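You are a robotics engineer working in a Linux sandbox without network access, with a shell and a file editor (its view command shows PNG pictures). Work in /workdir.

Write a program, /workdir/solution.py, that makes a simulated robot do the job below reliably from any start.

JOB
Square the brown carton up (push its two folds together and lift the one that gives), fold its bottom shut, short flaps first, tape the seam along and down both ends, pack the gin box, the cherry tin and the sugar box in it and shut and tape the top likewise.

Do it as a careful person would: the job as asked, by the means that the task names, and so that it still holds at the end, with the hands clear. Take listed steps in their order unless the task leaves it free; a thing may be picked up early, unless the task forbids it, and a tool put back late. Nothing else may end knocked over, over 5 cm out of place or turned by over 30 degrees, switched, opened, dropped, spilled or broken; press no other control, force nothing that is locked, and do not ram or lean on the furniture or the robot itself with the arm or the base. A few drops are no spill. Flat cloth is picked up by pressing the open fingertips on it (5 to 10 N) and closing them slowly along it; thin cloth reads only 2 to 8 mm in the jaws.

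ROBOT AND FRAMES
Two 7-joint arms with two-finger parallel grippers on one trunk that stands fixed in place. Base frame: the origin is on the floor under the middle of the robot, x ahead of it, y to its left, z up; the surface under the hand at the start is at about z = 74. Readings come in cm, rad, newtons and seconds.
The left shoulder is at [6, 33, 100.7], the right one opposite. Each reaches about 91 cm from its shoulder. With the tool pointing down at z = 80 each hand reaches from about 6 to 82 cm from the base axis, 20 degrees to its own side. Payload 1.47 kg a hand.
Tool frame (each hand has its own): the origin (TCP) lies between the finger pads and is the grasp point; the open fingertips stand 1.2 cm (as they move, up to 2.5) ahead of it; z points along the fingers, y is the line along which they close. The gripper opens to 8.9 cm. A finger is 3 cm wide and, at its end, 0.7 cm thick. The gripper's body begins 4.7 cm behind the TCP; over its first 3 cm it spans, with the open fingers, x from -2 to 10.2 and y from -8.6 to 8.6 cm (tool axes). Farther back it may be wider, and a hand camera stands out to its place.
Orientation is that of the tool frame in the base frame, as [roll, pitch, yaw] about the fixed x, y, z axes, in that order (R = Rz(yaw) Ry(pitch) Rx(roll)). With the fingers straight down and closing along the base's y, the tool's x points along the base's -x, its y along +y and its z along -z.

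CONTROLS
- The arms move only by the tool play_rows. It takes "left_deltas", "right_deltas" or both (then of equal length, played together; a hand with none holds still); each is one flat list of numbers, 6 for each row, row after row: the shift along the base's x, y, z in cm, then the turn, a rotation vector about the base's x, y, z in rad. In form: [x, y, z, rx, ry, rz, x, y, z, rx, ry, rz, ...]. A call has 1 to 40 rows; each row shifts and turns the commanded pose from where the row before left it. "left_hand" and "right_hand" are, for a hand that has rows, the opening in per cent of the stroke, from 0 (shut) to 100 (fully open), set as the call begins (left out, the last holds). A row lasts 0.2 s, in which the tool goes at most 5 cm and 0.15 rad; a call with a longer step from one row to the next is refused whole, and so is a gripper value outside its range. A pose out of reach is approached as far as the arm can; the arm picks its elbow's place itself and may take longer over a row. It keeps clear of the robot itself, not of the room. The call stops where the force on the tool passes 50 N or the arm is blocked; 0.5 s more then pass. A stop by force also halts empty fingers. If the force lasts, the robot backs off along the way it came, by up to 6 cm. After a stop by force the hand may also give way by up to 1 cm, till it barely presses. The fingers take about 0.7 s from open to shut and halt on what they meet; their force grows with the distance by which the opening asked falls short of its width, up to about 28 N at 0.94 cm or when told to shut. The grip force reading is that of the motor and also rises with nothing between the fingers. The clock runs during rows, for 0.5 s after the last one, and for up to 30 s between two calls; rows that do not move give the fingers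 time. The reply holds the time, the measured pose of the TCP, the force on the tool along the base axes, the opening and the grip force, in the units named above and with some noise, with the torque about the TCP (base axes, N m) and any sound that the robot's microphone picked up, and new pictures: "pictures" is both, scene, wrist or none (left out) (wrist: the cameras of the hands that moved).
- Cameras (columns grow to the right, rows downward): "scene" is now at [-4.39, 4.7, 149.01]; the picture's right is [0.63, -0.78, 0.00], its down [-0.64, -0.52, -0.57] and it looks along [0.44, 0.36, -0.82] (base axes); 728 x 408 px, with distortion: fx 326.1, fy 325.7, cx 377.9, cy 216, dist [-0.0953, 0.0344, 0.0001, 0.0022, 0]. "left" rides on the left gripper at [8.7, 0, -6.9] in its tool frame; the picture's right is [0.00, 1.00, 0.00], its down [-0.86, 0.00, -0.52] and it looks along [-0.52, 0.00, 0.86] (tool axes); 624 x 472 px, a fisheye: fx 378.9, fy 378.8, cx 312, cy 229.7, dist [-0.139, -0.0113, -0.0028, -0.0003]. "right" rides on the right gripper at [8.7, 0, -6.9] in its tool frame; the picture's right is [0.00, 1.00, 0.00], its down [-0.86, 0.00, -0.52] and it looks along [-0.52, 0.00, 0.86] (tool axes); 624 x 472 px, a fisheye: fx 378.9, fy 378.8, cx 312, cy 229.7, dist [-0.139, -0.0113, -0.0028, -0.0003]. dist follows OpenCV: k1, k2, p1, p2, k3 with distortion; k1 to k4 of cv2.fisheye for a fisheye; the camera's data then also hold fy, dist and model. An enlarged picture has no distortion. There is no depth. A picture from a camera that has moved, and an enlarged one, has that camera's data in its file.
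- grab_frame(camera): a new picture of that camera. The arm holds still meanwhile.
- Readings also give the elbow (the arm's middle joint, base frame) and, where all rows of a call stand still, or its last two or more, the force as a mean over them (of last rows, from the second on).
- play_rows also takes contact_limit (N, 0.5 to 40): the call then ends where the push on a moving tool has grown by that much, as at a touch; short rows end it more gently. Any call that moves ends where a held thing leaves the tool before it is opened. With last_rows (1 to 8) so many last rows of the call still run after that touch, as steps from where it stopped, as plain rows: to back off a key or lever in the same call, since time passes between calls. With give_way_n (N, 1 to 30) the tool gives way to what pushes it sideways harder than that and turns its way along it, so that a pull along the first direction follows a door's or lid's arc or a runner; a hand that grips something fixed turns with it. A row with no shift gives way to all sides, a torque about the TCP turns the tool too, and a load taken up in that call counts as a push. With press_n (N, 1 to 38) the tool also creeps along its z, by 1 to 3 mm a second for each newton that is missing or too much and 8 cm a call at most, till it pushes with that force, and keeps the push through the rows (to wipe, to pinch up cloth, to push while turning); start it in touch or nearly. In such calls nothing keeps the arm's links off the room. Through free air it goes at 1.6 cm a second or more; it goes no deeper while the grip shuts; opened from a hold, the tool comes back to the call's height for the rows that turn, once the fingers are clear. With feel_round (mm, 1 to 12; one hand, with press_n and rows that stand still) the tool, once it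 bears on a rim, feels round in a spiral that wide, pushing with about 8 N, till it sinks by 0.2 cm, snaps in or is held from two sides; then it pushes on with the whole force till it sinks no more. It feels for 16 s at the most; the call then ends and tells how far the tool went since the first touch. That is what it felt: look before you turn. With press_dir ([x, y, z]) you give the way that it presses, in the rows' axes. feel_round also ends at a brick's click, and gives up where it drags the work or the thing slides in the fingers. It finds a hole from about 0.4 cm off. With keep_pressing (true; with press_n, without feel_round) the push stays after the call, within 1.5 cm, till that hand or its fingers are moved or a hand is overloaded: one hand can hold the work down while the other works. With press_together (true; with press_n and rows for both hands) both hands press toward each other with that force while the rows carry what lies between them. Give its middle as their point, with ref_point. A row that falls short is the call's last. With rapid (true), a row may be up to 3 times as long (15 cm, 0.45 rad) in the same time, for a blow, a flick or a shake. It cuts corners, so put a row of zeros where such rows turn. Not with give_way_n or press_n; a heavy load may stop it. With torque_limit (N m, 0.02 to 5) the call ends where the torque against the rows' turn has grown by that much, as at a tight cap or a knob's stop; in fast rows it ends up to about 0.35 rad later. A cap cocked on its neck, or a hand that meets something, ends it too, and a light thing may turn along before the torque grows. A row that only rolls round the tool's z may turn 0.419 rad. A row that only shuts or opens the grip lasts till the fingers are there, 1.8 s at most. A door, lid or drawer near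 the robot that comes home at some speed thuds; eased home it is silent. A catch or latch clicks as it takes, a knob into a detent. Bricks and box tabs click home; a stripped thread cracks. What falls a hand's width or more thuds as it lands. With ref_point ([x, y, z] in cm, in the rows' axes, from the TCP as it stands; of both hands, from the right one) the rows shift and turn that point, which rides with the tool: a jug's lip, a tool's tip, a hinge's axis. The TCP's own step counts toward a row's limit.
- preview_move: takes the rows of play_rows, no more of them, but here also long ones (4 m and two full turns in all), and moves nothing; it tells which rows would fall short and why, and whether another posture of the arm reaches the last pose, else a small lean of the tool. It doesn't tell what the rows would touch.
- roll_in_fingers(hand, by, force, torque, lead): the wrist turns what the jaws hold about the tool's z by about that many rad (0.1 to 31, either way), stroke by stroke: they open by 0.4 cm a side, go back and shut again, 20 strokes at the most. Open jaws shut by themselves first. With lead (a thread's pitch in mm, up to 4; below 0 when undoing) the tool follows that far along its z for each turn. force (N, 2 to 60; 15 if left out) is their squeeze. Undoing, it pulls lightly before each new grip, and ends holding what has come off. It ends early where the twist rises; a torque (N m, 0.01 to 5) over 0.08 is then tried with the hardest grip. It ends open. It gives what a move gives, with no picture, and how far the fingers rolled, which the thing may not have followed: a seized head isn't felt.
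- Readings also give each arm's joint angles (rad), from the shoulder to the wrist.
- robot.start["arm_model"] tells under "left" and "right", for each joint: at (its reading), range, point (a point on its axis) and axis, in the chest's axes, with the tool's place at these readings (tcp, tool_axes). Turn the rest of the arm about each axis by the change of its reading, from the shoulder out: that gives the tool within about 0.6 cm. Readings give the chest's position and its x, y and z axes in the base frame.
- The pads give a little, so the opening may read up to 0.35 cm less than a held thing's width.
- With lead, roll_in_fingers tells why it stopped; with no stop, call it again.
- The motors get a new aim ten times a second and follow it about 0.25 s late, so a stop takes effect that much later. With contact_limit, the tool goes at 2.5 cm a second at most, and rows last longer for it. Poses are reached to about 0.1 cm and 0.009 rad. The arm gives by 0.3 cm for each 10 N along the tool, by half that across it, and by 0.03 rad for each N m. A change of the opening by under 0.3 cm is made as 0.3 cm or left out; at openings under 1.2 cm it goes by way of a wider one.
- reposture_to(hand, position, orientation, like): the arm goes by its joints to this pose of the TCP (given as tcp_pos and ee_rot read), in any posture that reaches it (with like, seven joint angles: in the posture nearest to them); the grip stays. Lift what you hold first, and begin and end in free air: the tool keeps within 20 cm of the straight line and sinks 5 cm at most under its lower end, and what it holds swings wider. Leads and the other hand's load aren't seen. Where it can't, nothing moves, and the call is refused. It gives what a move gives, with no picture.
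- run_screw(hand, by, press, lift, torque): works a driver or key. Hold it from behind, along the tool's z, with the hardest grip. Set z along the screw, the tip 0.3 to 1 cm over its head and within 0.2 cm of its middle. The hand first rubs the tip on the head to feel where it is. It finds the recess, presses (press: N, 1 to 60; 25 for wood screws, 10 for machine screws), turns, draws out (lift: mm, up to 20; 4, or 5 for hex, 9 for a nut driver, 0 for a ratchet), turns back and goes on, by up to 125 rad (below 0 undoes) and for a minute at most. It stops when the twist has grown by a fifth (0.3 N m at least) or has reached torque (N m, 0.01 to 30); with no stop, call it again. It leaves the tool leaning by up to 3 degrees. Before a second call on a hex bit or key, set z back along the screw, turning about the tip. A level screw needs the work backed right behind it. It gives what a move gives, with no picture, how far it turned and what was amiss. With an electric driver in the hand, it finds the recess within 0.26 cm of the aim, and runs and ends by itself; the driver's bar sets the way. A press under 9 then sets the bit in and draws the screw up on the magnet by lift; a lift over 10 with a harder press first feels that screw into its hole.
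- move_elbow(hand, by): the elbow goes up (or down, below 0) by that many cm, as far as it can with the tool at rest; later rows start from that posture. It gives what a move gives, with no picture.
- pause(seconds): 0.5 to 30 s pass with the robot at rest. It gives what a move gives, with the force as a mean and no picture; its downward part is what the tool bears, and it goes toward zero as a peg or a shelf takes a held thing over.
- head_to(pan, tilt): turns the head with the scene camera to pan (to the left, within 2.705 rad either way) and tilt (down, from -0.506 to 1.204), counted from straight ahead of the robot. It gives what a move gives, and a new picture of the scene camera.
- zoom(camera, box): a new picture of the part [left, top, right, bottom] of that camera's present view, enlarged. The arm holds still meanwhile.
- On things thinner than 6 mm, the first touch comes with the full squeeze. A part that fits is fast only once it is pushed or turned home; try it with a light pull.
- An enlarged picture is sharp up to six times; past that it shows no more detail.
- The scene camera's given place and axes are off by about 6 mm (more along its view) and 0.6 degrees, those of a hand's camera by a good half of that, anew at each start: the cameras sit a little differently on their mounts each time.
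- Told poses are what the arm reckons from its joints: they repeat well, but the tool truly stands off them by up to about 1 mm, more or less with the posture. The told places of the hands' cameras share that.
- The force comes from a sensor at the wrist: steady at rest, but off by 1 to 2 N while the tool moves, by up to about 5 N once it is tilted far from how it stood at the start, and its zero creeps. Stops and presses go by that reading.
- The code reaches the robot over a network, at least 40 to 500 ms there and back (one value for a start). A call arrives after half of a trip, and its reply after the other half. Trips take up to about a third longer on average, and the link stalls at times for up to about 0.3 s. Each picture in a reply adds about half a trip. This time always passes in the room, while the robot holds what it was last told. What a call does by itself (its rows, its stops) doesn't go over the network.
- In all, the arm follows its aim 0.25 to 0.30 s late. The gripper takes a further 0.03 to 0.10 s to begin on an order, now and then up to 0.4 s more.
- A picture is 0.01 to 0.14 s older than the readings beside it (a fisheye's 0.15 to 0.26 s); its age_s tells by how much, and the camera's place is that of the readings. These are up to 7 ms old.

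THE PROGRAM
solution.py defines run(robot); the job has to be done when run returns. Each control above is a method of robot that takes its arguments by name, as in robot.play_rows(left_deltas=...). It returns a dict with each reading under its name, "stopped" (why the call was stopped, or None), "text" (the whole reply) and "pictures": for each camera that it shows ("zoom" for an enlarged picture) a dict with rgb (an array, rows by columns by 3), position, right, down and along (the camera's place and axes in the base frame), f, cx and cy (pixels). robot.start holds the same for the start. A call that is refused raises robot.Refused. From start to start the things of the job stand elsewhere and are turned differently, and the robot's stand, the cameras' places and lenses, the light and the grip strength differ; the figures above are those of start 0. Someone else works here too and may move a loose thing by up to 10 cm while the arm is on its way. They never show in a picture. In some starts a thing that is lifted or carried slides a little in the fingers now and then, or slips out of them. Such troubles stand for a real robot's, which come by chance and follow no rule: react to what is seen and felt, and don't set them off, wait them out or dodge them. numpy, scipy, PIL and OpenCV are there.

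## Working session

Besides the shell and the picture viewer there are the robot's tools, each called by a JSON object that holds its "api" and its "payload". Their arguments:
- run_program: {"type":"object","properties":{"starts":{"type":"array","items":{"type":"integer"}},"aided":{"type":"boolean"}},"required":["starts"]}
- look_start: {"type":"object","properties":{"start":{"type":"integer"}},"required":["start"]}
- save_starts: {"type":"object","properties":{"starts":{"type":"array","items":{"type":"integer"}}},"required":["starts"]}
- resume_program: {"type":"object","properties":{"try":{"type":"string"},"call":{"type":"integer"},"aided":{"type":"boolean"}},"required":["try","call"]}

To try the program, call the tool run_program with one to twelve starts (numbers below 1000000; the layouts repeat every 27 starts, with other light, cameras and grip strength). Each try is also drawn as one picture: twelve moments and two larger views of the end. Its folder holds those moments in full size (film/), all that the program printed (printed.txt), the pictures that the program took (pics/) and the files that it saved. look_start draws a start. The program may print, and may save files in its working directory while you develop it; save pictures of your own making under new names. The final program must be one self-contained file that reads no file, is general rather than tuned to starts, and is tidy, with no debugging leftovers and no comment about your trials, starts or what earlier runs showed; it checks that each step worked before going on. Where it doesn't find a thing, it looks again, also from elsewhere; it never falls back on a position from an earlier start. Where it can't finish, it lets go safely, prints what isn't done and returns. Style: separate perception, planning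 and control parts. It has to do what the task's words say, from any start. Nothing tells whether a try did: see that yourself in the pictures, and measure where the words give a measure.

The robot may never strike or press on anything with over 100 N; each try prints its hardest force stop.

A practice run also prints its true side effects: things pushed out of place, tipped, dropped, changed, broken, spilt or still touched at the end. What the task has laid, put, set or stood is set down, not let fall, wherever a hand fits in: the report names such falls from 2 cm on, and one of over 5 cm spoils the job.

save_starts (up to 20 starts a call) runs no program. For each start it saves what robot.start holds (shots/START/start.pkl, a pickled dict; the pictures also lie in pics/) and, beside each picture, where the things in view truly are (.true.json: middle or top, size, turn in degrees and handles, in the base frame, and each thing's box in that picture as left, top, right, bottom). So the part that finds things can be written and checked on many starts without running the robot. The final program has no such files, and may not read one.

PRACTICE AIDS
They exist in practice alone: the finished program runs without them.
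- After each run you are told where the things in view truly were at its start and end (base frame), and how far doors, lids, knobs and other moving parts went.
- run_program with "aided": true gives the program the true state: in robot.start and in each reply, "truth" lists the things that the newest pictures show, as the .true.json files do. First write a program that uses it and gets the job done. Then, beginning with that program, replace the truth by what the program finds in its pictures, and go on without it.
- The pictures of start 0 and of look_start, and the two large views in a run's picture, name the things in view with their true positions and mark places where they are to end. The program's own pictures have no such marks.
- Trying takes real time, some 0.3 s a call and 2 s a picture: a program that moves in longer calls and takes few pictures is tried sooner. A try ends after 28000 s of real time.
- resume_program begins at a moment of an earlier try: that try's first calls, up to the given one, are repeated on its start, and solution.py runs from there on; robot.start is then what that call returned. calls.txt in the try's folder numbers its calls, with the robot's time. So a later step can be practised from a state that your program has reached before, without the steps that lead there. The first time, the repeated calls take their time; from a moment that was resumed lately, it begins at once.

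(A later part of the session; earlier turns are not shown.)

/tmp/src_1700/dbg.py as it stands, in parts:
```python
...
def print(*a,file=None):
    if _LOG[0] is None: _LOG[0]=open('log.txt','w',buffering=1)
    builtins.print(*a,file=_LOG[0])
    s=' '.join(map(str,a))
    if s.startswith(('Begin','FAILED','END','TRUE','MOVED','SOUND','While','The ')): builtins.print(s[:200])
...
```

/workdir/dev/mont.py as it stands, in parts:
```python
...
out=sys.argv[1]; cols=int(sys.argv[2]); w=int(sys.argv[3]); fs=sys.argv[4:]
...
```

{"api": "run_program", "payload": {"starts": [140,141,142,143,144,145,146,147,148,149,150,151]}}

```text
start 140: the program ran to its end; ended at 889 s after 418 calls; force stops 0; side effects: none; picture: runs/087_start140/film.png
truly, at the start (base frame, cm): brown carton middle [51.1, 7.3, 74.2], turned -78.0 degrees; gin box middle [66.4, 32.5, 75.7], turned 91.0 degrees; brown carton inside top [46.7, 6.4, 82.3], turned -78.0 degrees; cherry tin middle [50.6, 28.6, 76.0], turned 68.0 degrees; sugar box middle [50.4, 39.0, 75.7], turned -62.0 degrees; brown carton back bottom flap middle [45.5, -10.3, 75.1], turned to 0.0 degrees (shut 90.0, open 0.0); brown carton back wall middle [54.5, -8.3, 75.1], turned to 178.0 degrees (shut 90.0, open 0.0); brown carton front bottom flap middle [42.2, 5.4, 74.2], turned to 0.0 degrees (shut 90.0, open 0.0); brown carton left bottom flap middle [41.7, 9.4, 74.8], turned to 0.0 degrees (shut 90.0, open 0.0); brown carton left wall middle [50.2, 11.2, 74.8], turned to 2.0 degrees (shut 90.0, open 0.0); brown carton back top flap middle [63.4, -6.4, 75.1], turned to 0.0 degrees (shut 90.0, open 0.0); brown carton front top flap middle [60.0, 9.3, 74.2], turned to 0.0 degrees (shut 90.0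, open 0.0); brown carton left top flap middle [58.8, 13.1, 74.8], turned to 0.0 degrees (shut 90.0, open 0.0); red tape gun middle [66.6, -25.7, 76.9], turned -17.0 degrees
truly, at the end (base frame, cm): brown carton middle [49.7, 13.9, 79.2], turned 2.0 degrees; gin box middle [51.1, 4.9, 76.4], turned -129.0 degrees; brown carton inside top [49.9, 5.7, 74.8], turned 2.0 degrees; cherry tin middle [58.1, 3.6, 76.7], turned -77.0 degrees; sugar box middle [43.7, 8.0, 76.5], turned -44.0 degrees
truly, parts that move: brown carton back bottom flap turns from 90 (shut) to 0 (open) degrees: 0 at the start, 0 to 90.3 on the way, 90 at the end; brown carton back wall turns from 90 (shut) to 0 (open) degrees: 178 at the start, 45 to 178 on the way, 91.1 at the end; brown carton front bottom flap turns from 90 (shut) to 0 (open) degrees: 0 at the start, -0.2 to 90.3 on the way, 90 at the end; brown carton left bottom flap turns from 90 (shut) to 0 (open) degrees: 0 at the start, 0 to 150.9 on the way, 89.7 at the end; brown carton left wall turns from 90 (shut) to 0 (open) degrees: 2 at the start, 2 to 135 on the way, 88.9 at the end; brown carton back top flap turns from 90 (shut) to 0 (open) degrees: 0 at the start, -0.6 to 90.3 on the way, 90.1 at the end; brown carton front top flap turns from 90 (shut) to 0 (open) degrees: 0 at the start, 0 to 90.3 on the way, 90.3 at the end; brown carton left top flap turns from 90 (shut) to 0 (open) degrees: 0 at the start, 0 to 124.8 on the way, 90 at the end
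The carton is packed, and taped at its bottom and its top.

start 141: the program ran to its end; ended at 999 s after 463 calls; force stops 0; side effects: none; picture: runs/087_start141/film.png
truly, at the start (base frame, cm): brown carton middle [50.6, 10.9, 74.2], turned -59.0 degrees; gin box middle [60.0, 31.0, 75.7], turned -2.0 degrees; brown carton inside top [46.8, 8.6, 82.3], turned -59.0 degrees; cherry tin middle [59.0, 40.7, 76.0], turned 140.0 degrees; sugar box middle [47.4, 34.4, 75.7], turned 101.0 degrees; brown carton back bottom flap middle [50.9, -7.5, 75.1], turned to 0.0 degrees (shut 90.0, open 0.0); brown carton front bottom flap middle [42.7, 6.3, 74.2], turned to 0.0 degrees (shut 90.0, open 0.0); brown carton left bottom flap middle [41.0, 9.9, 74.8], turned to 0.0 degrees (shut 90.0, open 0.0); brown carton back wall middle [58.8, -2.8, 75.1], turned to 178.0 degrees (shut 90.0, open 0.0); brown carton left wall middle [48.5, 14.4, 74.8], turned to 2.0 degrees (shut 90.0, open 0.0); brown carton back top flap middle [66.6, 1.9, 75.1], turned to 0.0 degrees (shut 90.0, open 0.0); brown carton front top flap middle [58.4, 15.6, 74.2], turned to 0.0 degrees (shut 90.0, open 0.0); brown carton left top flap middle [56.0, 18.8, 74.8], turned to 0.0 degrees (shut 90.0, open 0.0); red tape gun middle [58.2, -27.5, 76.9], turned 11.0 degrees
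truly, at the end (base frame, cm): brown carton middle [49.8, 13.9, 79.2], turned 2.0 degrees; gin box middle [51.2, 4.9, 76.4], turned 51.0 degrees; brown carton inside top [50.1, 5.7, 74.8], turned 2.0 degrees; cherry tin middle [57.9, 3.8, 76.7], turned 29.0 degrees; sugar box middle [43.6, 7.5, 76.5], turned 137.0 degrees
truly, parts that move: brown carton back bottom flap turns from 90 (shut) to 0 (open) degrees: 0 at the start, 0 to 90.3 on the way, 90 at the end; brown carton front bottom flap turns from 90 (shut) to 0 (open) degrees: 0 at the start, -0.4 to 90.3 on the way, 90 at the end; brown carton left bottom flap turns from 90 (shut) to 0 (open) degrees: 0 at the start, 0 to 149.9 on the way, 89.7 at the end; brown carton back wall turns from 90 (shut) to 0 (open) degrees: 178 at the start, 45 to 178 on the way, 91.1 at the end; brown carton left wall turns from 90 (shut) to 0 (open) degrees: 2 at the start, 2 to 135 on the way, 88.9 at the end; brown carton back top flap turns from 90 (shut) to 0 (open) degrees: 0 at the start, -0.3 to 90.3 on the way, 90.1 at the end; brown carton front top flap turns from 90 (shut) to 0 (open) degrees: 0 at the start, 0 to 90.3 on the way, 90.2 at the end; brown carton left top flap turns from 90 (shut) to 0 (open) degrees: 0 at the start, 0 to 123.7 on the way, 89.9 at the end
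Beginning a step anew: the left arm has no room for its next move.
Beginning a step anew: a move did not get to its end: stopped in row 5 (left hand): the held thing left the tool; the commanded pose is now the measured one.
Beginning a step anew: something is in the way of a hand.
The carton is packed, and taped at its bottom and its top.

start 142: the program ran to its end; ended at 819 s after 421 calls; force stops 0; side effects: none; picture: runs/087_start142/film.png
truly, at the start (base frame, cm): gin box middle [80.5, 38.7, 75.7], turned 42.0 degrees; brown carton inside top [57.3, 11.0, 82.3], turned -90.0 degrees; cherry tin middle [67.5, 36.5, 76.0], turned 156.0 degrees; sugar box middle [49.1, 28.2, 75.7], turned 99.0 degrees; brown carton back bottom flap middle [52.7, -5.0, 75.1], turned to 0.0 degrees (shut 90.0, open 0.0); brown carton back wall middle [61.8, -5.0, 75.1], turned to 178.0 degrees (shut 90.0, open 0.0); brown carton front bottom flap middle [52.7, 11.0, 74.2], turned to 0.0 degrees (shut 90.0, open 0.0); brown carton left bottom flap middle [53.1, 15.0, 74.8], turned to 0.0 degrees (shut 90.0, open 0.0); brown carton left wall middle [61.8, 15.0, 74.8], turned to 2.0 degrees (shut 90.0, open 0.0); brown carton back top flap middle [70.9, -5.0, 75.1], turned to 0.0 degrees (shut 90.0, open 0.0); brown carton front top flap middle [70.9, 11.0, 74.2], turned to 0.0 degrees (shut 90.0, open 0.0); brown carton left top flap middle [70.5, 15.0, 74.8], turned to 0.0 degrees (shut 90.0, open 0.0); red tape gun middle [66.7, -26.8, 76.9], turned -2.0 degrees
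truly, at the end (base frame, cm): brown carton middle [53.6, 12.3, 79.2], turned -2.0 degrees; gin box middle [54.5, 4.7, 76.4], turned 131.0 degrees; brown carton inside top [53.3, 4.1, 74.8], turned -2.0 degrees; cherry tin middle [61.2, 6.1, 76.7], turned 79.0 degrees; sugar box middle [47.0, 1.8, 76.5], turned -138.0 degrees
truly, parts that move: brown carton back bottom flap turns from 90 (shut) to 0 (open) degrees: 0 at the start, 0 to 90.3 on the way, 90 at the end; brown carton back wall turns from 90 (shut) to 0 (open) degrees: 178 at the start, 45 to 178 on the way, 91.1 at the end; brown carton front bottom flap turns from 90 (shut) to 0 (open) degrees: 0 at the start, -0.1 to 90.3 on the way, 90 at the end; brown carton left bottom flap turns from 90 (shut) to 0 (open) degrees: 0 at the start, 0 to 150 on the way, 89.7 at the end; brown carton left wall turns from 90 (shut) to 0 (open) degrees: 2 at the start, 2 to 135 on the way, 88.9 at the end; brown carton back top flap turns from 90 (shut) to 0 (open) degrees: 0 at the start, -0.3 to 90.3 on the way, 90.2 at the end; brown carton front top flap turns from 90 (shut) to 0 (open) degrees: 0 at the start, -0.9 to 90.3 on the way, 90.2 at the end; brown carton left top flap turns from 90 (shut) to 0 (open) degrees: 0 at the start, 0 to 122.8 on the way, 89.9 at the end
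The carton is packed, and taped at its bottom and its top.

start 143: the program ran to its end; ended at 816 s after 433 calls; force stops 0; side effects: none; picture: runs/087_start143/film.png
truly, at the start (base frame, cm): brown carton middle [60.0, 9.6, 74.2], turned -77.0 degrees; gin box middle [80.4, 40.0, 75.7], turned -167.0 degrees; brown carton inside top [55.7, 8.6, 82.3], turned -77.0 degrees; cherry tin middle [60.0, 41.6, 76.0], turned -78.0 degrees; sugar box middle [55.6, 29.9, 75.7], turned -20.0 degrees; brown carton back bottom flap middle [54.8, -8.1, 75.1], turned to 0.0 degrees (shut 90.0, open 0.0); brown carton front bottom flap middle [51.1, 7.5, 74.2], turned to 0.0 degrees (shut 90.0, open 0.0); brown carton left bottom flap middle [50.6, 11.5, 74.8], turned to 0.0 degrees (shut 90.0, open 0.0); brown carton back wall middle [63.7, -6.0, 75.1], turned to 178.0 degrees (shut 90.0, open 0.0); brown carton left wall middle [59.1, 13.5, 74.8], turned to 2.0 degrees (shut 90.0, open 0.0); brown carton back top flap middle [72.5, -3.9, 75.1], turned to 0.0 degrees (shut 90.0, open 0.0); brown carton front top flap middle [68.9, 11.7, 74.2], turned to 0.0 degrees (shut 90.0, open 0.0); brown carton left top flap middle [67.6, 15.5, 74.8], turned to 0.0 degrees (shut 90.0, open 0.0); red tape gun middle [67.2, -24.7, 76.9], turned -9.0 degrees
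truly, at the end (base frame, cm): brown carton middle [60.8, 6.4, 79.2], turned -10.0 degrees; gin box middle [58.6, -2.3, 76.4], turned -56.0 degrees; brown carton inside top [59.4, -1.7, 74.8], turned -10.0 degrees; cherry tin middle [51.6, -2.9, 76.7], turned 17.0 degrees; sugar box middle [66.8, 0.0, 76.5], turned -145.0 degrees
truly, parts that move: brown carton back bottom flap turns from 90 (shut) to 0 (open) degrees: 0 at the start, 0 to 90.3 on the way, 90 at the end; brown carton front bottom flap turns from 90 (shut) to 0 (open) degrees: 0 at the start, -0.1 to 90.3 on the way, 90 at the end; brown carton left bottom flap turns from 90 (shut) to 0 (open) degrees: 0 at the start, 0 to 150.5 on the way, 89.7 at the end; brown carton back wall turns from 90 (shut) to 0 (open) degrees: 178 at the start, 45 to 178 on the way, 91 at the end; brown carton left wall turns from 90 (shut) to 0 (open) degrees: 2 at the start, 2 to 135 on the way, 89 at the end; brown carton back top flap turns from 90 (shut) to 0 (open) degrees: 0 at the start, -0.2 to 90.3 on the way, 90.1 at the end; brown carton front top flap turns from 90 (shut) to 0 (open) degrees: 0 at the start, 0 to 90.3 on the way, 90.2 at the end; brown carton left top flap turns from 90 (shut) to 0 (open) degrees: 0 at the start, 0 to 121.6 on the way, 89.9 at the end
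The carton is packed, and taped at its bottom and its top.

start 144: the program ran to its end; ended at 955 s after 443 calls; force stops 0; side effects: none; picture: runs/087_start144/film.png
truly, at the start (base frame, cm): gin box middle [65.4, 31.1, 75.7], turned -21.0 degrees; brown carton inside top [59.9, 10.4, 82.3], turned -100.0 degrees; cherry tin middle [55.7, 41.2, 76.0], turned -155.0 degrees; sugar box middle [51.5, 30.6, 75.7], turned 89.0 degrees; brown carton back bottom flap middle [52.4, -4.5, 75.1], turned to 0.0 degrees (shut 90.0, open 0.0); brown carton back wall middle [61.4, -6.2, 75.1], turned to 178.0 degrees (shut 90.0, open 0.0); brown carton front bottom flap middle [55.3, 11.2, 74.2], turned to 0.0 degrees (shut 90.0, open 0.0); brown carton left bottom flap middle [56.4, 15.1, 74.8], turned to 0.0 degrees (shut 90.0, open 0.0)
truly, at the end (base frame, cm): brown carton middle [54.1, 12.0, 79.2], turned -3.0 degrees; gin box middle [54.8, 3.0, 76.4], turned 46.0 degrees; brown carton inside top [53.7, 3.9, 74.8], turned -3.0 degrees; cherry tin middle [61.6, 1.1, 76.7], turned 55.0 degrees; sugar box middle [47.4, 6.3, 76.5], turned 132.0 degrees
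truly, parts that move: brown carton back bottom flap turns from 90 (shut) to 0 (open) degrees: 0 at the start, 0 to 90.3 on the way, 90 at the end; brown carton back wall turns from 90 (shut) to 0 (open) degrees: 178 at the start, 45 to 178 on the way, 91.1 at the end; brown carton front bottom flap turns from 90 (shut) to 0 (open) degrees: 0 at the start, -0.4 to 90.3 on the way, 90 at the end; brown carton left bottom flap turns from 90 (shut) to 0 (open) degrees: 0 at the start, 0 to 149.9 on the way, 89.7 at the end; brown carton left wall turns from 90 (shut) to 0 (open) degrees: 2 at the start, 2 to 135 on the way, 88.9 at the end; brown carton left top flap turns from 90 (shut) to 0 (open) degrees: 0 at the start, 0 to 122.9 on the way, 89.9 at the end; brown carton front top flap turns from 90 (shut) to 0 (open) degrees: 0 at the start, 0 to 90.3 on the way, 90.2 at the end; brown carton right bottom flap turns from 90 (shut) to 0 (open) degrees: -0 at the start, -0 to 152.4 on the way, 89.7 at the end
Beginning a step anew: a move did not get to its end: stopped in row 10 (right hand): the held thing left the tool; the commanded pose is now the measured one.
The carton is packed, and taped at its bottom and its top.

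start 145: the program ran to its end; ended at 838 s after 447 calls; force stops 0; side effects: none; picture: runs/087_start145/film.png
truly, at the start (base frame, cm): brown carton middle [56.8, 16.0, 74.2], turned -90.0 degrees; gin box middle [68.8, 40.5, 75.7], turned -85.0 degrees; brown carton inside top [52.3, 16.0, 82.3], turned -90.0 degrees; cherry tin middle [53.2, 38.8, 76.0], turned -162.0 degrees; sugar box middle [77.9, 41.8, 75.7], turned -80.0 degrees; brown carton back bottom flap middle [47.7, 0.0, 75.1], turned to 0.0 degrees (shut 90.0, open 0.0); brown carton back wall middle [56.8, 0.0, 75.1], turned to 178.0 degrees (shut 90.0, open 0.0); brown carton front bottom flap middle [47.7, 16.0, 74.2], turned to 0.0 degrees (shut 90.0, open 0.0); brown carton left bottom flap middle [48.0, 20.0, 74.8], turned to 0.0 degrees (shut 90.0, open 0.0); brown carton back top flap middle [65.9, 0.0, 75.1], turned to 0.0 degrees (shut 90.0, open 0.0); brown carton left wall middle [56.8, 20.0, 74.8], turned to 2.0 degrees (shut 90.0, open 0.0); brown carton front top flap middle [65.9, 16.0, 74.2], turned to 0.0 degrees (shut 90.0, open 0.0); brown carton left top flap middle [65.5, 20.0, 74.8], turned to 0.0 degrees (shut 90.0, open 0.0); red tape gun middle [61.7, -21.8, 76.9], turned -2.0 degrees
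truly, at the end (base frame, cm): brown carton middle [49.6, 13.9, 79.2], turned 2.0 degrees; gin box middle [49.2, 5.1, 76.4], turned 135.0 degrees; brown carton inside top [49.8, 5.8, 74.8], turned 2.0 degrees; cherry tin middle [42.5, 2.9, 76.7], turned -55.0 degrees; sugar box middle [56.5, 8.8, 76.5], turned -134.0 degrees
truly, parts that move: brown carton back bottom flap turns from 90 (shut) to 0 (open) degrees: 0 at the start, 0 to 90.3 on the way, 90 at the end; brown carton back wall turns from 90 (shut) to 0 (open) degrees: 178 at the start, 45 to 178 on the way, 91 at the end; brown carton front bottom flap turns from 90 (shut) to 0 (open) degrees: 0 at the start, 0 to 90.3 on the way, 90 at the end; brown carton left bottom flap turns from 90 (shut) to 0 (open) degrees: 0 at the start, 0 to 152.3 on the way, 89.7 at the end; brown carton back top flap turns from 90 (shut) to 0 (open) degrees: 0 at the start, -0.1 to 90.3 on the way, 90.1 at the end; brown carton left wall turns from 90 (shut) to 0 (open) degrees: 2 at the start, 2 to 135 on the way, 89 at the end; brown carton front top flap turns from 90 (shut) to 0 (open) degrees: 0 at the start, 0 to 90.3 on the way, 90.2 at the end; brown carton left top flap turns from 90 (shut) to 0 (open) degrees: 0 at the start, 0 to 123.2 on the way, 89.9 at the end
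Beginning a step anew: the gin box is not between the fingers.
The carton is packed, and taped at its bottom and its top.

start 146: the program ran to its end; ended at 895 s after 410 calls; force stops 0; side effects: none; picture: runs/087_start146/film.png
truly, at the start (base frame, cm): gin box middle [68.6, 40.5, 75.7], turned -122.0 degrees; brown carton inside top [56.7, 18.9, 82.3], turned -96.0 degrees; cherry tin middle [55.1, 38.0, 76.0], turned 75.0 degrees; sugar box middle [43.1, 39.7, 75.7], turned 179.0 degrees; brown carton back bottom flap middle [50.3, 3.6, 75.1], turned to 0.0 degrees (shut 90.0, open 0.0); brown carton back wall middle [59.3, 2.5, 75.1], turned to 178.0 degrees (shut 90.0, open 0.0); brown carton left bottom flap middle [52.9, 23.4, 74.8], turned to 0.0 degrees (shut 90.0, open 0.0); brown carton back top flap middle [68.4, 1.5, 75.1], turned to 0.0 degrees (shut 90.0, open 0.0); brown carton front bottom flap middle [52.0, 19.4, 74.2], turned to 0.0 degrees (shut 90.0, open 0.0); brown carton left wall middle [61.5, 22.4, 74.8], turned to 2.0 degrees (shut 90.0, open 0.0); brown carton front top flap middle [70.2, 17.4, 74.2], turned to 0.0 degrees (shut 90.0, open 0.0); red tape gun middle [68.1, -22.9, 76.9], turned -6.0 degrees; brown carton left top flap middle [70.2, 21.4, 74.8], turned to 0.0 degrees (shut 90.0, open 0.0)
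truly, at the end (base frame, cm): brown carton middle [49.9, 14.0, 79.2], turned 1.0 degrees; gin box middle [51.4, 5.3, 76.4], turned 51.0 degrees; brown carton inside top [50.0, 5.9, 74.8], turned 1.0 degrees; cherry tin middle [58.1, 4.1, 76.7], turned -71.0 degrees; sugar box middle [44.0, 8.0, 76.5], turned 136.0 degrees
truly, parts that move: brown carton back bottom flap turns from 90 (shut) to 0 (open) degrees: 0 at the start, 0 to 90.3 on the way, 90 at the end; brown carton back wall turns from 90 (shut) to 0 (open) degrees: 178 at the start, 45 to 178 on the way, 91.1 at the end; brown carton left bottom flap turns from 90 (shut) to 0 (open) degrees: 0 at the start, 0 to 153 on the way, 89.7 at the end; brown carton back top flap turns from 90 (shut) to 0 (open) degrees: 0 at the start, 0 to 90.3 on the way, 90.1 at the end; brown carton front bottom flap turns from 90 (shut) to 0 (open) degrees: 0 at the start, 0 to 90.3 on the way, 90 at the end; brown carton left wall turns from 90 (shut) to 0 (open) degrees: 2 at the start, 2 to 135 on the way, 88.9 at the end; brown carton front top flap turns from 90 (shut) to 0 (open) degrees: 0 at the start, 0 to 90.3 on the way, 90.2 at the end; brown carton left top flap turns from 90 (shut) to 0 (open) degrees: 0 at the start, 0 to 124.4 on the way, 89.9 at the end
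The carton is packed, and taped at its bottom and its top.

start 147: the program ran to its end; ended at 840 s after 427 calls; force stops 0; side effects: none; picture: runs/087_start147/film.png
truly, at the start (base frame, cm): brown carton middle [52.2, 12.6, 74.2], turned -74.0 degrees; gin box middle [65.3, 41.5, 75.7], turned -49.0 degrees; brown carton inside top [47.9, 11.4, 82.3], turned -74.0 degrees; cherry tin middle [52.6, 45.6, 76.0], turned -25.0 degrees; sugar box middle [40.8, 34.6, 75.7], turned 135.0 degrees; brown carton back bottom flap middle [47.8, -5.3, 75.1], turned to 0.0 degrees (shut 90.0, open 0.0); brown carton back wall middle [56.6, -2.8, 75.1], turned to 178.0 degrees (shut 90.0, open 0.0); brown carton front bottom flap middle [43.4, 10.1, 74.2], turned to 0.0 degrees (shut 90.0, open 0.0); brown carton left bottom flap middle [42.7, 14.1, 74.8], turned to 0.0 degrees (shut 90.0, open 0.0); brown carton left wall middle [51.1, 16.4, 74.8], turned to 2.0 degrees (shut 90.0, open 0.0); brown carton back top flap middle [65.4, -0.3, 75.1], turned to 0.0 degrees (shut 90.0, open 0.0); brown carton front top flap middle [61.0, 15.1, 74.2], turned to 0.0 degrees (shut 90.0, open 0.0); red tape gun middle [58.3, -22.8, 76.9], turned -7.0 degrees; brown carton left top flap middle [59.5, 18.8, 74.8], turned to 0.0 degrees (shut 90.0, open 0.0)
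truly, at the end (base frame, cm): brown carton middle [49.9, 13.7, 79.2], turned 2.0 degrees; gin box middle [49.5, 4.9, 76.4], turned 136.0 degrees; brown carton inside top [50.2, 5.5, 74.8], turned 2.0 degrees; cherry tin middle [42.8, 2.6, 76.7], turned 83.0 degrees; sugar box middle [56.9, 8.6, 76.5], turned 47.0 degrees
truly, parts that move: brown carton back bottom flap turns from 90 (shut) to 0 (open) degrees: 0 at the start, 0 to 90.3 on the way, 90 at the end; brown carton back wall turns from 90 (shut) to 0 (open) degrees: 178 at the start, 45 to 178 on the way, 91.1 at the end; brown carton front bottom flap turns from 90 (shut) to 0 (open) degrees: 0 at the start, -0.2 to 90.3 on the way, 90 at the end; brown carton left bottom flap turns from 90 (shut) to 0 (open) degrees: 0 at the start, 0 to 152.4 on the way, 89.7 at the end; brown carton left wall turns from 90 (shut) to 0 (open) degrees: 2 at the start, 2 to 135 on the way, 88.9 at the end; brown carton back top flap turns from 90 (shut) to 0 (open) degrees: 0 at the start, -0.3 to 90.3 on the way, 90.1 at the end; brown carton front top flap turns from 90 (shut) to 0 (open) degrees: 0 at the start, 0 to 90.3 on the way, 90.2 at the end; brown carton left top flap turns from 90 (shut) to 0 (open) degrees: 0 at the start, 0 to 123.7 on the way, 89.9 at the end
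The carton is packed, and taped at its bottom and its top.

start 148: the program ran to its end; ended at 802 s after 416 calls; force stops 0; side effects: none; picture: runs/087_start148/film.png
truly, at the start (base frame, cm): gin box middle [75.7, 42.1, 75.7], turned -159.0 degrees; brown carton inside top [55.7, 17.1, 82.3], turned -101.0 degrees; cherry tin middle [52.0, 44.4, 76.0], turned -129.0 degrees; sugar box middle [43.1, 39.6, 75.7], turned 110.0 degrees; brown carton back bottom flap middle [48.0, 2.3, 75.1], turned to 0.0 degrees (shut 90.0, open 0.0); brown carton back wall middle [56.9, 0.5, 75.1], turned to 178.0 degrees (shut 90.0, open 0.0); brown carton front bottom flap middle [51.2, 18.0, 74.2], turned to 0.0 degrees (shut 90.0, open 0.0); brown carton back top flap middle [65.9, -1.3, 75.1], turned to 0.0 degrees (shut 90.0, open 0.0); brown carton left bottom flap middle [52.3, 21.8, 74.8], turned to 0.0 degrees (shut 90.0, open 0.0); brown carton left wall middle [60.9, 20.1, 74.8], turned to 2.0 degrees (shut 90.0, open 0.0); brown carton front top flap middle [69.1, 14.3, 74.2], turned to 0.0 degrees (shut 90.0, open 0.0); red tape gun middle [61.7, -21.8, 76.9], turned -2.0 degrees; brown carton left top flap middle [69.5, 18.4, 74.8], turned to 0.0 degrees (shut 90.0, open 0.0)
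truly, at the end (base frame, cm): brown carton middle [49.6, 13.9, 79.2], turned 1.0 degrees; gin box middle [49.5, 4.8, 76.4], turned -45.0 degrees; brown carton inside top [49.9, 5.7, 74.8], turned 1.0 degrees; cherry tin middle [42.7, 3.0, 76.7], turned -22.0 degrees; sugar box middle [56.8, 8.5, 76.5], turned 46.0 degrees
truly, parts that move: brown carton back bottom flap turns from 90 (shut) to 0 (open) degrees: 0 at the start, 0 to 90.3 on the way, 90 at the end; brown carton back wall turns from 90 (shut) to 0 (open) degrees: 178 at the start, 45 to 178 on the way, 91.1 at the end; brown carton front bottom flap turns from 90 (shut) to 0 (open) degrees: 0 at the start, 0 to 90.3 on the way, 90 at the end; brown carton back top flap turns from 90 (shut) to 0 (open) degrees: 0 at the start, -0.1 to 90.3 on the way, 90.2 at the end; brown carton left bottom flap turns from 90 (shut) to 0 (open) degrees: 0 at the start, 0 to 151.7 on the way, 89.7 at the end; brown carton left wall turns from 90 (shut) to 0 (open) degrees: 2 at the start, 2 to 135 on the way, 88.9 at the end; brown carton front top flap turns from 90 (shut) to 0 (open) degrees: 0 at the start, 0 to 90.3 on the way, 90.3 at the end; brown carton left top flap turns from 90 (shut) to 0 (open) degrees: 0 at the start, 0 to 124.5 on the way, 90 at the end
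The carton is packed, and taped at its bottom and its top.

start 149: the program ran to its end; ended at 871 s after 420 calls; force stops 0; side effects: none; picture: runs/087_start149/film.png
truly, at the start (base frame, cm): brown carton middle [61.2, 14.7, 74.2], turned -62.0 degrees; gin box middle [74.8, 39.9, 75.7], turned -42.0 degrees; brown carton inside top [57.3, 12.6, 82.3], turned -62.0 degrees; cherry tin middle [62.3, 44.8, 76.0], turned 44.0 degrees; sugar box middle [54.2, 35.9, 75.7], turned -90.0 degrees; brown carton back bottom flap middle [60.5, -3.7, 75.1], turned to 0.0 degrees (shut 90.0, open 0.0); brown carton front bottom flap middle [53.1, 10.5, 74.2], turned to 0.0 degrees (shut 90.0, open 0.0); brown carton left bottom flap middle [51.6, 14.2, 74.8], turned to 0.0 degrees (shut 90.0, open 0.0); brown carton back wall middle [68.6, 0.5, 75.1], turned to 178.0 degrees (shut 90.0, open 0.0); brown carton left wall middle [59.4, 18.2, 74.8], turned to 2.0 degrees (shut 90.0, open 0.0); red tape gun middle [69.9, -20.9, 76.9], turned 13.0 degrees; brown carton back top flap middle [76.7, 4.7, 75.1], turned to 0.0 degrees (shut 90.0, open 0.0); brown carton front top flap middle [69.3, 18.9, 74.2], turned to 0.0 degrees (shut 90.0, open 0.0); brown carton left top flap middle [67.1, 22.3, 74.8], turned to 0.0 degrees (shut 90.0, open 0.0)
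truly, at the end (base frame, cm): brown carton middle [59.7, 7.4, 79.2], turned -9.0 degrees; gin box middle [57.8, -1.1, 76.4], turned 125.0 degrees; brown carton inside top [58.5, -0.7, 74.8], turned -9.0 degrees; cherry tin middle [50.7, -2.2, 76.7], turned 143.0 degrees; sugar box middle [65.9, 1.1, 76.5], turned -144.0 degrees
truly, parts that move: brown carton back bottom flap turns from 90 (shut) to 0 (open) degrees: 0 at the start, 0 to 90.3 on the way, 90 at the end; brown carton front bottom flap turns from 90 (shut) to 0 (open) degrees: 0 at the start, 0 to 90.3 on the way, 90 at the end; brown carton left bottom flap turns from 90 (shut) to 0 (open) degrees: 0 at the start, 0 to 149.2 on the way, 89.7 at the end; brown carton back wall turns from 90 (shut) to 0 (open) degrees: 178 at the start, 45 to 178 on the way, 91 at the end; brown carton left wall turns from 90 (shut) to 0 (open) degrees: 2 at the start, 2 to 135 on the way, 89 at the end; brown carton back top flap turns from 90 (shut) to 0 (open) degrees: 0 at the start, -0.6 to 90.3 on the way, 90.1 at the end; brown carton front top flap turns from 90 (shut) to 0 (open) degrees: 0 at the start, -1.3 to 90.3 on the way, 90.2 at the end; brown carton left top flap turns from 90 (shut) to 0 (open) degrees: 0 at the start, 0 to 122 on the way, 89.9 at the end
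The carton is packed, and taped at its bottom and its top.

start 150: the program ran to its end; ended at 807 s after 449 calls; force stops 0; side effects: none; picture: runs/087_start150/film.png
truly, at the start (base frame, cm): gin box middle [72.2, 42.8, 75.7], turned 170.0 degrees; brown carton inside top [62.0, 18.3, 82.3], turned -109.0 degrees; cherry tin middle [59.4, 36.4, 76.0], turned 153.0 degrees; sugar box middle [58.4, 45.0, 75.7], turned -3.0 degrees; brown carton right bottom flap middle [51.4, 0.8, 74.5], turned to -0.0 degrees (shut 90.0, open 0.0); brown carton back bottom flap middle [52.3, 4.7, 75.1], turned to 0.0 degrees (shut 90.0, open 0.0); brown carton left bottom flap middle [59.3, 23.5, 74.8], turned to 0.0 degrees (shut 90.0, open 0.0); brown carton back wall middle [61.0, 1.7, 75.1], turned to 178.0 degrees (shut 90.0, open 0.0); brown carton front bottom flap middle [57.6, 19.8, 74.2], turned to 0.0 degrees (shut 90.0, open 0.0); brown carton left wall middle [67.6, 20.6, 74.8], turned to 2.0 degrees (shut 90.0, open 0.0); brown carton back top flap middle [69.6, -1.3, 75.1], turned to 0.0 degrees (shut 90.0, open 0.0)
truly, at the end (base frame, cm): brown carton middle [61.0, 5.9, 79.2], turned -9.0 degrees; gin box middle [57.9, -2.5, 76.4], turned -57.0 degrees; cherry tin middle [51.1, -3.0, 76.7], turned -112.0 degrees; sugar box middle [66.0, -0.4, 76.5], turned -146.0 degrees
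truly, parts that move: brown carton right bottom flap turns from 90 (shut) to 0 (open) degrees: -0 at the start, -0 to 149.9 on the way, 89.7 at the end; brown carton back bottom flap turns from 90 (shut) to 0 (open) degrees: 0 at the start, -1.5 to 90.3 on the way, 90 at the end; brown carton left bottom flap turns from 90 (shut) to 0 (open) degrees: 0 at the start, 0 to 149.1 on the way, 89.7 at the end; brown carton back wall turns from 90 (shut) to 0 (open) degrees: 178 at the start, 45 to 178 on the way, 91 at the end; brown carton front bottom flap turns from 90 (shut) to 0 (open) degrees: 0 at the start, -1.5 to 90.3 on the way, 90 at the end; brown carton left wall turns from 90 (shut) to 0 (open) degrees: 2 at the start, 2 to 135 on the way, 89 at the end; brown carton back top flap turns from 90 (shut) to 0 (open) degrees: 0 at the start, -0.1 to 90.3 on the way, 90.2 at the end; brown carton left top flap turns from 90 (shut) to 0 (open) degrees: 0 at the start, 0 to 122.6 on the way, 90 at the end
Beginning a step anew: there was nothing to press on.
The carton is packed, and taped at its bottom and its top.

start 151: the program ran to its end; ended at 861 s after 441 calls; force stops 0; side effects: none; picture: runs/087_start151/film.png
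truly, at the start (base frame, cm): gin box middle [67.7, 40.8, 75.7], turned 86.0 degrees; brown carton inside top [53.3, 17.1, 82.3], turned -80.0 degrees; cherry tin middle [58.0, 39.6, 76.0], turned -83.0 degrees; sugar box middle [45.3, 42.4, 75.7], turned 160.0 degrees; brown carton back bottom flap middle [51.4, 0.5, 75.1], turned to 0.0 degrees (shut 90.0, open 0.0); brown carton front bottom flap middle [48.7, 16.3, 74.2], turned to 0.0 degrees (shut 90.0, open 0.0); brown carton left bottom flap middle [48.4, 20.3, 74.8], turned to 0.0 degrees (shut 90.0, open 0.0); brown carton back wall middle [60.4, 2.1, 75.1], turned to 178.0 degrees (shut 90.0, open 0.0); brown carton left wall middle [57.0, 21.8, 74.8], turned to 2.0 degrees (shut 90.0, open 0.0); brown carton back top flap middle [69.4, 3.6, 75.1], turned to 0.0 degrees (shut 90.0, open 0.0); brown carton front top flap middle [66.7, 19.4, 74.2], turned to 0.0 degrees (shut 90.0, open 0.0); brown carton left top flap middle [65.6, 23.3, 74.8], turned to 0.0 degrees (shut 90.0, open 0.0); red tape gun middle [61.6, -19.0, 76.9], turned -10.0 degrees
truly, at the end (base frame, cm): brown carton middle [49.6, 14.3, 79.2], turned 4.0 degrees; gin box middle [49.6, 5.3, 76.4], turned -44.0 degrees; brown carton inside top [50.1, 6.2, 74.8], turned 4.0 degrees; cherry tin middle [42.9, 3.4, 76.7], turned 26.0 degrees; sugar box middle [56.9, 9.0, 76.5], turned 47.0 degrees
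truly, parts that move: brown carton back bottom flap turns from 90 (shut) to 0 (open) degrees: 0 at the start, 0 to 90.3 on the way, 90 at the end; brown carton front bottom flap turns from 90 (shut) to 0 (open) degrees: 0 at the start, 0 to 90.3 on the way, 90 at the end; brown carton left bottom flap turns from 90 (shut) to 0 (open) degrees: 0 at the start, 0 to 151.5 on the way, 89.7 at the end; brown carton back wall turns from 90 (shut) to 0 (open) degrees: 178 at the start, 45 to 178 on the way, 91.1 at the end; brown carton left wall turns from 90 (shut) to 0 (open) degrees: 2 at the start, 2 to 135 on the way, 88.9 at the end; brown carton back top flap turns from 90 (shut) to 0 (open) degrees: 0 at the start, -0.4 to 90.3 on the way, 90.2 at the end; brown carton front top flap turns from 90 (shut) to 0 (open) degrees: 0 at the start, 0 to 90.3 on the way, 90.2 at the end; brown carton left top flap turns from 90 (shut) to 0 (open) degrees: 0 at the start, 0 to 124 on the way, 89.9 at the end
Beginning a step anew: a move did not get to its end: stopped in row 11 (right hand): the held thing left the tool; the commanded pose is now the measured one.
The carton is packed, and taped at its bottom and its top.
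```

```bash
cd /workdir && ls runs | tail -20 && ls runs/087_start140 && ls runs/087_start140/film && ls runs/087_start140/pics | wc -l && cat dev/tails.py | head -60
```

```text
085_start130
085_start131
085_start133
085_start134
086_start0
086_start17
086_start18
086_start21
087_start140
087_start141
087_start142
087_start143
087_start144
087_start145
087_start146
087_start147
087_start148
087_start149
087_start150
087_start151
calls.txt
film
film.png
pics
printed.txt
solution.py
00_0s.png
01_28s.png
02_55s.png
03_92s.png
04_144s.png
05_208s.png
06_297s.png
07_407s.png
08_565s.png
09_664s.png
10_776s.png
11_889s.png
142
# near wall after the flip (= far wall of the bottom strip), rectified
import sys,json,glob,re,pickle; sys.path.insert(0,'/workdir')
from solution import *
from builtins import print
from PIL import Image
tiles=[]; S=Carton(LENGTHWISE,OPEN,SHUT)
for d in sorted(sum([glob.glob(a) for a in sys.argv[1:]],[])):
    try: ck=pickle.load(open(d+'/ck12.pkl','rb')); ck9=pickle.load(open(d+'/ck9.pkl','rb'))
    except Exception: continue
    spot=Spot(*ck['spot']); o=[]
    for f in sorted(glob.glob(d+'/pics/*_zoom.png')):
        k=int(f.split('/')[-1][:3])
        if not ck9['n']+10<k<ck['n']+25: continue
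        j=json.load(open(f[:-4]+'.json')); j['rgb']=np.array(Image.open(f).convert('RGB'))
        v=View(j,ck['fix']['scene'],ck['room'][:2]); o.append((Outline(v,S,spot,2,None).quality(spot),k,v))
    q,k,v=max(o); spot=fit(v,S,spot,2,4).spot
    ys,zs=np.arange(9,-9,-.06),np.arange(12,-1,-.06)
    P=spot.world(np.stack([np.full((len(zs),len(ys)),-12.38),*np.meshgrid(ys,zs)],-1))
    c=np.nan_to_num(v.colours(P)); sat=shades(c,v.grey)[1]; dd=sat[:,130:170].mean(1)-sat[:,np.r_[60:90,210:240]].mean(1)
    tail=zs[(dd>.5*dd[(zs<3)&(zs>1)].mean())&(zs<9)].max()
    L=open(d+'/log.txt').read(); a=L[:L.index('== 7 ')]; a=a[a.rindex('seat'):]
    print(d[5:],'tail %.1f'%tail,'q%.2f'%q,re.findall(r'\] 7 F \[ *(\S+)',a), 'retaped' if L[:L.index('== 7 ')].count('aside t')>1 else '')
    im=np.clip(c*200/np.percentile(c,90),0,255).astype(np.uint8).copy()
    for z in range(0,11): r=int((12-z)/.06); cv2.line(im,(0,r),(25 if z%5==0 else 10,r),(0,255,0),1)
    cv2.putText(im,d[-11:],(60,14),0,.5,(0,255,0)); tiles.append(im)
while len(tiles)%5: tiles.append(tiles[0]*0)
Image.fromarray(np.vstack([np.hstack(tiles[i:i+5]) for i in range(0,len(tiles),5)])).save('pics/a.png')
```

```bash
cd /workdir && for d in runs/087_*; do echo "== $d"; cat $d/printed.txt | head -30; done; md5sum solution.py; ls -la solution.py
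```

```text
== runs/087_start140
The carton is packed, and taped at its bottom and its top.
== runs/087_start141
Beginning a step anew: the left arm has no room for its next move.
Beginning a step anew: a move did not get to its end: stopped in row 5 (left hand): the held thing left the tool; the commanded pose is now the measured one.
Beginning a step anew: something is in the way of a hand.
The carton is packed, and taped at its bottom and its top.
== runs/087_start142
The carton is packed, and taped at its bottom and its top.
== runs/087_start143
The carton is packed, and taped at its bottom and its top.
== runs/087_start144
Beginning a step anew: a move did not get to its end: stopped in row 10 (right hand): the held thing left the tool; the commanded pose is now the measured one.
The carton is packed, and taped at its bottom and its top.
== runs/087_start145
Beginning a step anew: the gin box is not between the fingers.
The carton is packed, and taped at its bottom and its top.
== runs/087_start146
The carton is packed, and taped at its bottom and its top.
== runs/087_start147
The carton is packed, and taped at its bottom and its top.
== runs/087_start148
The carton is packed, and taped at its bottom and its top.
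== runs/087_start149
The carton is packed, and taped at its bottom and its top.
== runs/087_start150
Beginning a step anew: there was nothing to press on.
The carton is packed, and taped at its bottom and its top.
== runs/087_start151
Beginning a step anew: a move did not get to its end: stopped in row 11 (right hand): the held thing left the tool; the commanded pose is now the measured one.
The carton is packed, and taped at its bottom and its top.
41f7412a22821d0ba89dcd8dc2c6b8ec  solution.py
-rw-r--r-- 1 agent agent 117558 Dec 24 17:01 solution.py
```

View /workdir/runs/087_start141/film.png

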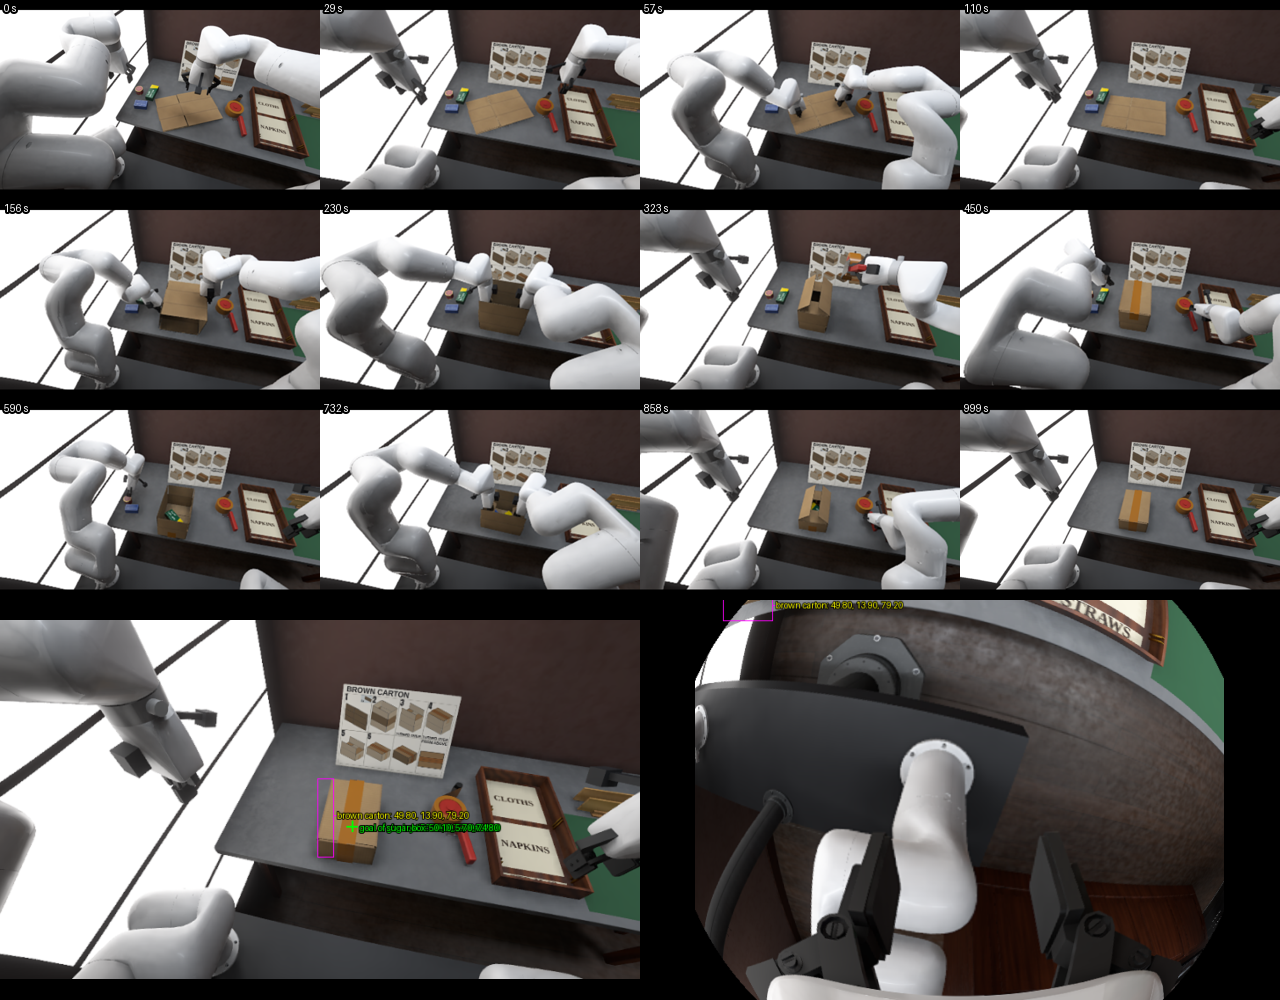

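```bash
cd /workdir && ls runs/087_start141/pics | tr '\n' ' ' ; echo; tail -30 runs/087_start141/calls.txt | cut -c1-200; python3 -c "
from PIL import Image
print(Image.open('runs/087_start141/film.png').size, Image.open('runs/087_start141/film/00_0s.png').size)"
```

```text
000_left.json 000_left.png 000_right.json 000_right.png 000_scene.json 000_scene.png 004_scene.json 004_scene.png 005_scene.json 005_scene.png 006_zoom.json 006_zoom.png 010_left.json 010_left.png 014_left.json 014_left.png 019_right.json 019_right.png 023_right.json 023_right.png 026_scene.json 026_scene.png 027_zoom.json 027_zoom.png 028_scene.json 028_scene.png 029_zoom.json 029_zoom.png 033_zoom.json 033_zoom.png 050_zoom.json 050_zoom.png 051_zoom.json 051_zoom.png 055_zoom.json 055_zoom.png 069_zoom.json 069_zoom.png 076_zoom.json 076_zoom.png 093_zoom.json 093_zoom.png 094_zoom.json 094_zoom.png 098_zoom.json 098_zoom.png 113_zoom.json 113_zoom.png 114_zoom.json 114_zoom.png 120_zoom.json 120_zoom.png 129_zoom.json 129_zoom.png 135_zoom.json 135_zoom.png 142_zoom.json 142_zoom.png 147_zoom.json 147_zoom.png 155_zoom.json 155_zoom.png 158_zoom.json 158_zoom.png 168_zoom.json 168_zoom.png 171_right.json 171_right.png 184_right.json 184_right.png 192_zoom.json 192_zoom.png 205_right.json 205_right.png 249_zoom.json 249_zoom.png 250_zoom.json 250_zoom.png 256_right.json 256_right.png 257_zoom.json 257_zoom.png 261_zoom.json 261_zoom.png 268_zoom.json 268_zoom.png 276_zoom.json 276_zoom.png 284_zoom.json 284_zoom.png 287_zoom.json 287_zoom.png 290_left.json 290_left.png 297_zoom.json 297_zoom.png 302_left.json 302_left.png 304_zoom.json 304_zoom.png 310_left.json 310_left.png 319_zoom.json 319_zoom.png 322_left.json 322_left.png 329_zoom.json 329_zoom.png 332_left.json 332_left.png 334_zoom.json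 334_zoom.png 337_left.json 337_left.png 344_zoom.json 344_zoom.png 349_left.json 349_left.png 351_zoom.json 351_zoom.png 355_left.json 355_left.png 361_zoom.json 361_zoom.png 366_left.json 366_left.png 370_zoom.json 370_zoom.png 377_zoom.json 377_zoom.png 380_zoom.json 380_zoom.png 387_zoom.json 387_zoom.png 391_zoom.json 391_zoom.png 398_zoom.json 398_zoom.png 401_zoom.json 401_zoom.png 404_zoom.json 404_zoom.png 419_zoom.json 419_zoom.png 422_zoom.json 422_zoom.png 433_zoom.json 433_zoom.png 436_right.json 436_right.png 449_right.json 449_right.png 456_zoom.json 456_zoom.png 466_right.json 466_right.png 503_zoom.json 503_zoom.png 504_zoom.json 504_zoom.png 516_right.json 516_right.png 
434 933.0 s play_rows
435 936.9 s play_rows
436 940.8 s play_rows
437 942.4 s play_rows
438 945.5 s play_rows
439 948.0 s play_rows
440 949.8 s play_rows
441 951.7 s play_rows
442 953.6 s play_rows
443 955.5 s play_rows
444 956.9 s play_rows
445 958.2 s play_rows
446 966.4 s play_rows
447 967.9 s play_rows
448 970.3 s reposture_to
449 970.6 s zoom
450 971.2 s zoom
451 975.1 s reposture_to
452 977.2 s play_rows
453 981.8 s play_rows
454 982.9 s play_rows
455 983.9 s play_rows
456 985.0 s play_rows
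457 986.1 s play_rows
458 987.2 s play_rows
459 988.3 s play_rows
460 992.3 s play_rows
461 994.1 s play_rows
462 994.4 s grab_frame
463 998.5 s reposture_to
(1280, 1000) (640, 400)
```

```bash
cd /workdir && cat dev/mont.py; cat > dev/last12.py <<'E'
import glob,sys
from PIL import Image, ImageDraw
tiles=[]
for d in sorted(glob.glob(sys.argv[1])):
    z=sorted(glob.glob(d+'/pics/*_zoom.png'))
    im=Image.open(z[-1]).convert('RGB'); im.thumbnail((400,330))
    t=Image.new('RGB',(400,330)); t.paste(im,(0,0)); ImageDraw.Draw(t).text((4,4),d[-8:]+' '+z[-1][-12:],fill=(0,255,0)); tiles.append(t)
W=4; out=Image.new('RGB',(400*W,330*((len(tiles)+W-1)//W)))
for i,t in enumerate(tiles): out.paste(t,(400*(i%W),330*(i//W)))
out.save('pics/a.png')
E
python3 dev/last12.py 'runs/087_*'
```

```text
import sys,cv2,numpy as np,glob,os
out=sys.argv[1]; cols=int(sys.argv[2]); w=int(sys.argv[3]); fs=sys.argv[4:]
ims=[]
for f in fs:
    im=cv2.imread(f); im=cv2.resize(im,(w,int(im.shape[0]*w/im.shape[1])),interpolation=cv2.INTER_AREA)
    if os.environ.get('G'): im=(255*(im/255.)**float(os.environ['G'])).astype(np.uint8)
    cv2.putText(im,os.path.basename(f)[:-4],(5,18),0,.55,(0,255,0),1); ims.append(im)
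rows=[]
for i in range(0,len(ims),cols):
    r=ims[i:i+cols]; h=max(x.shape[0] for x in r)
    r=[np.vstack([x,np.zeros((h-x.shape[0],w,3),np.uint8)]) for x in r]
    while len(r)<cols: r.append(np.zeros((h,w,3),np.uint8))
    rows.append(np.hstack(r))
cv2.imwrite(out,np.vstack(rows))
```

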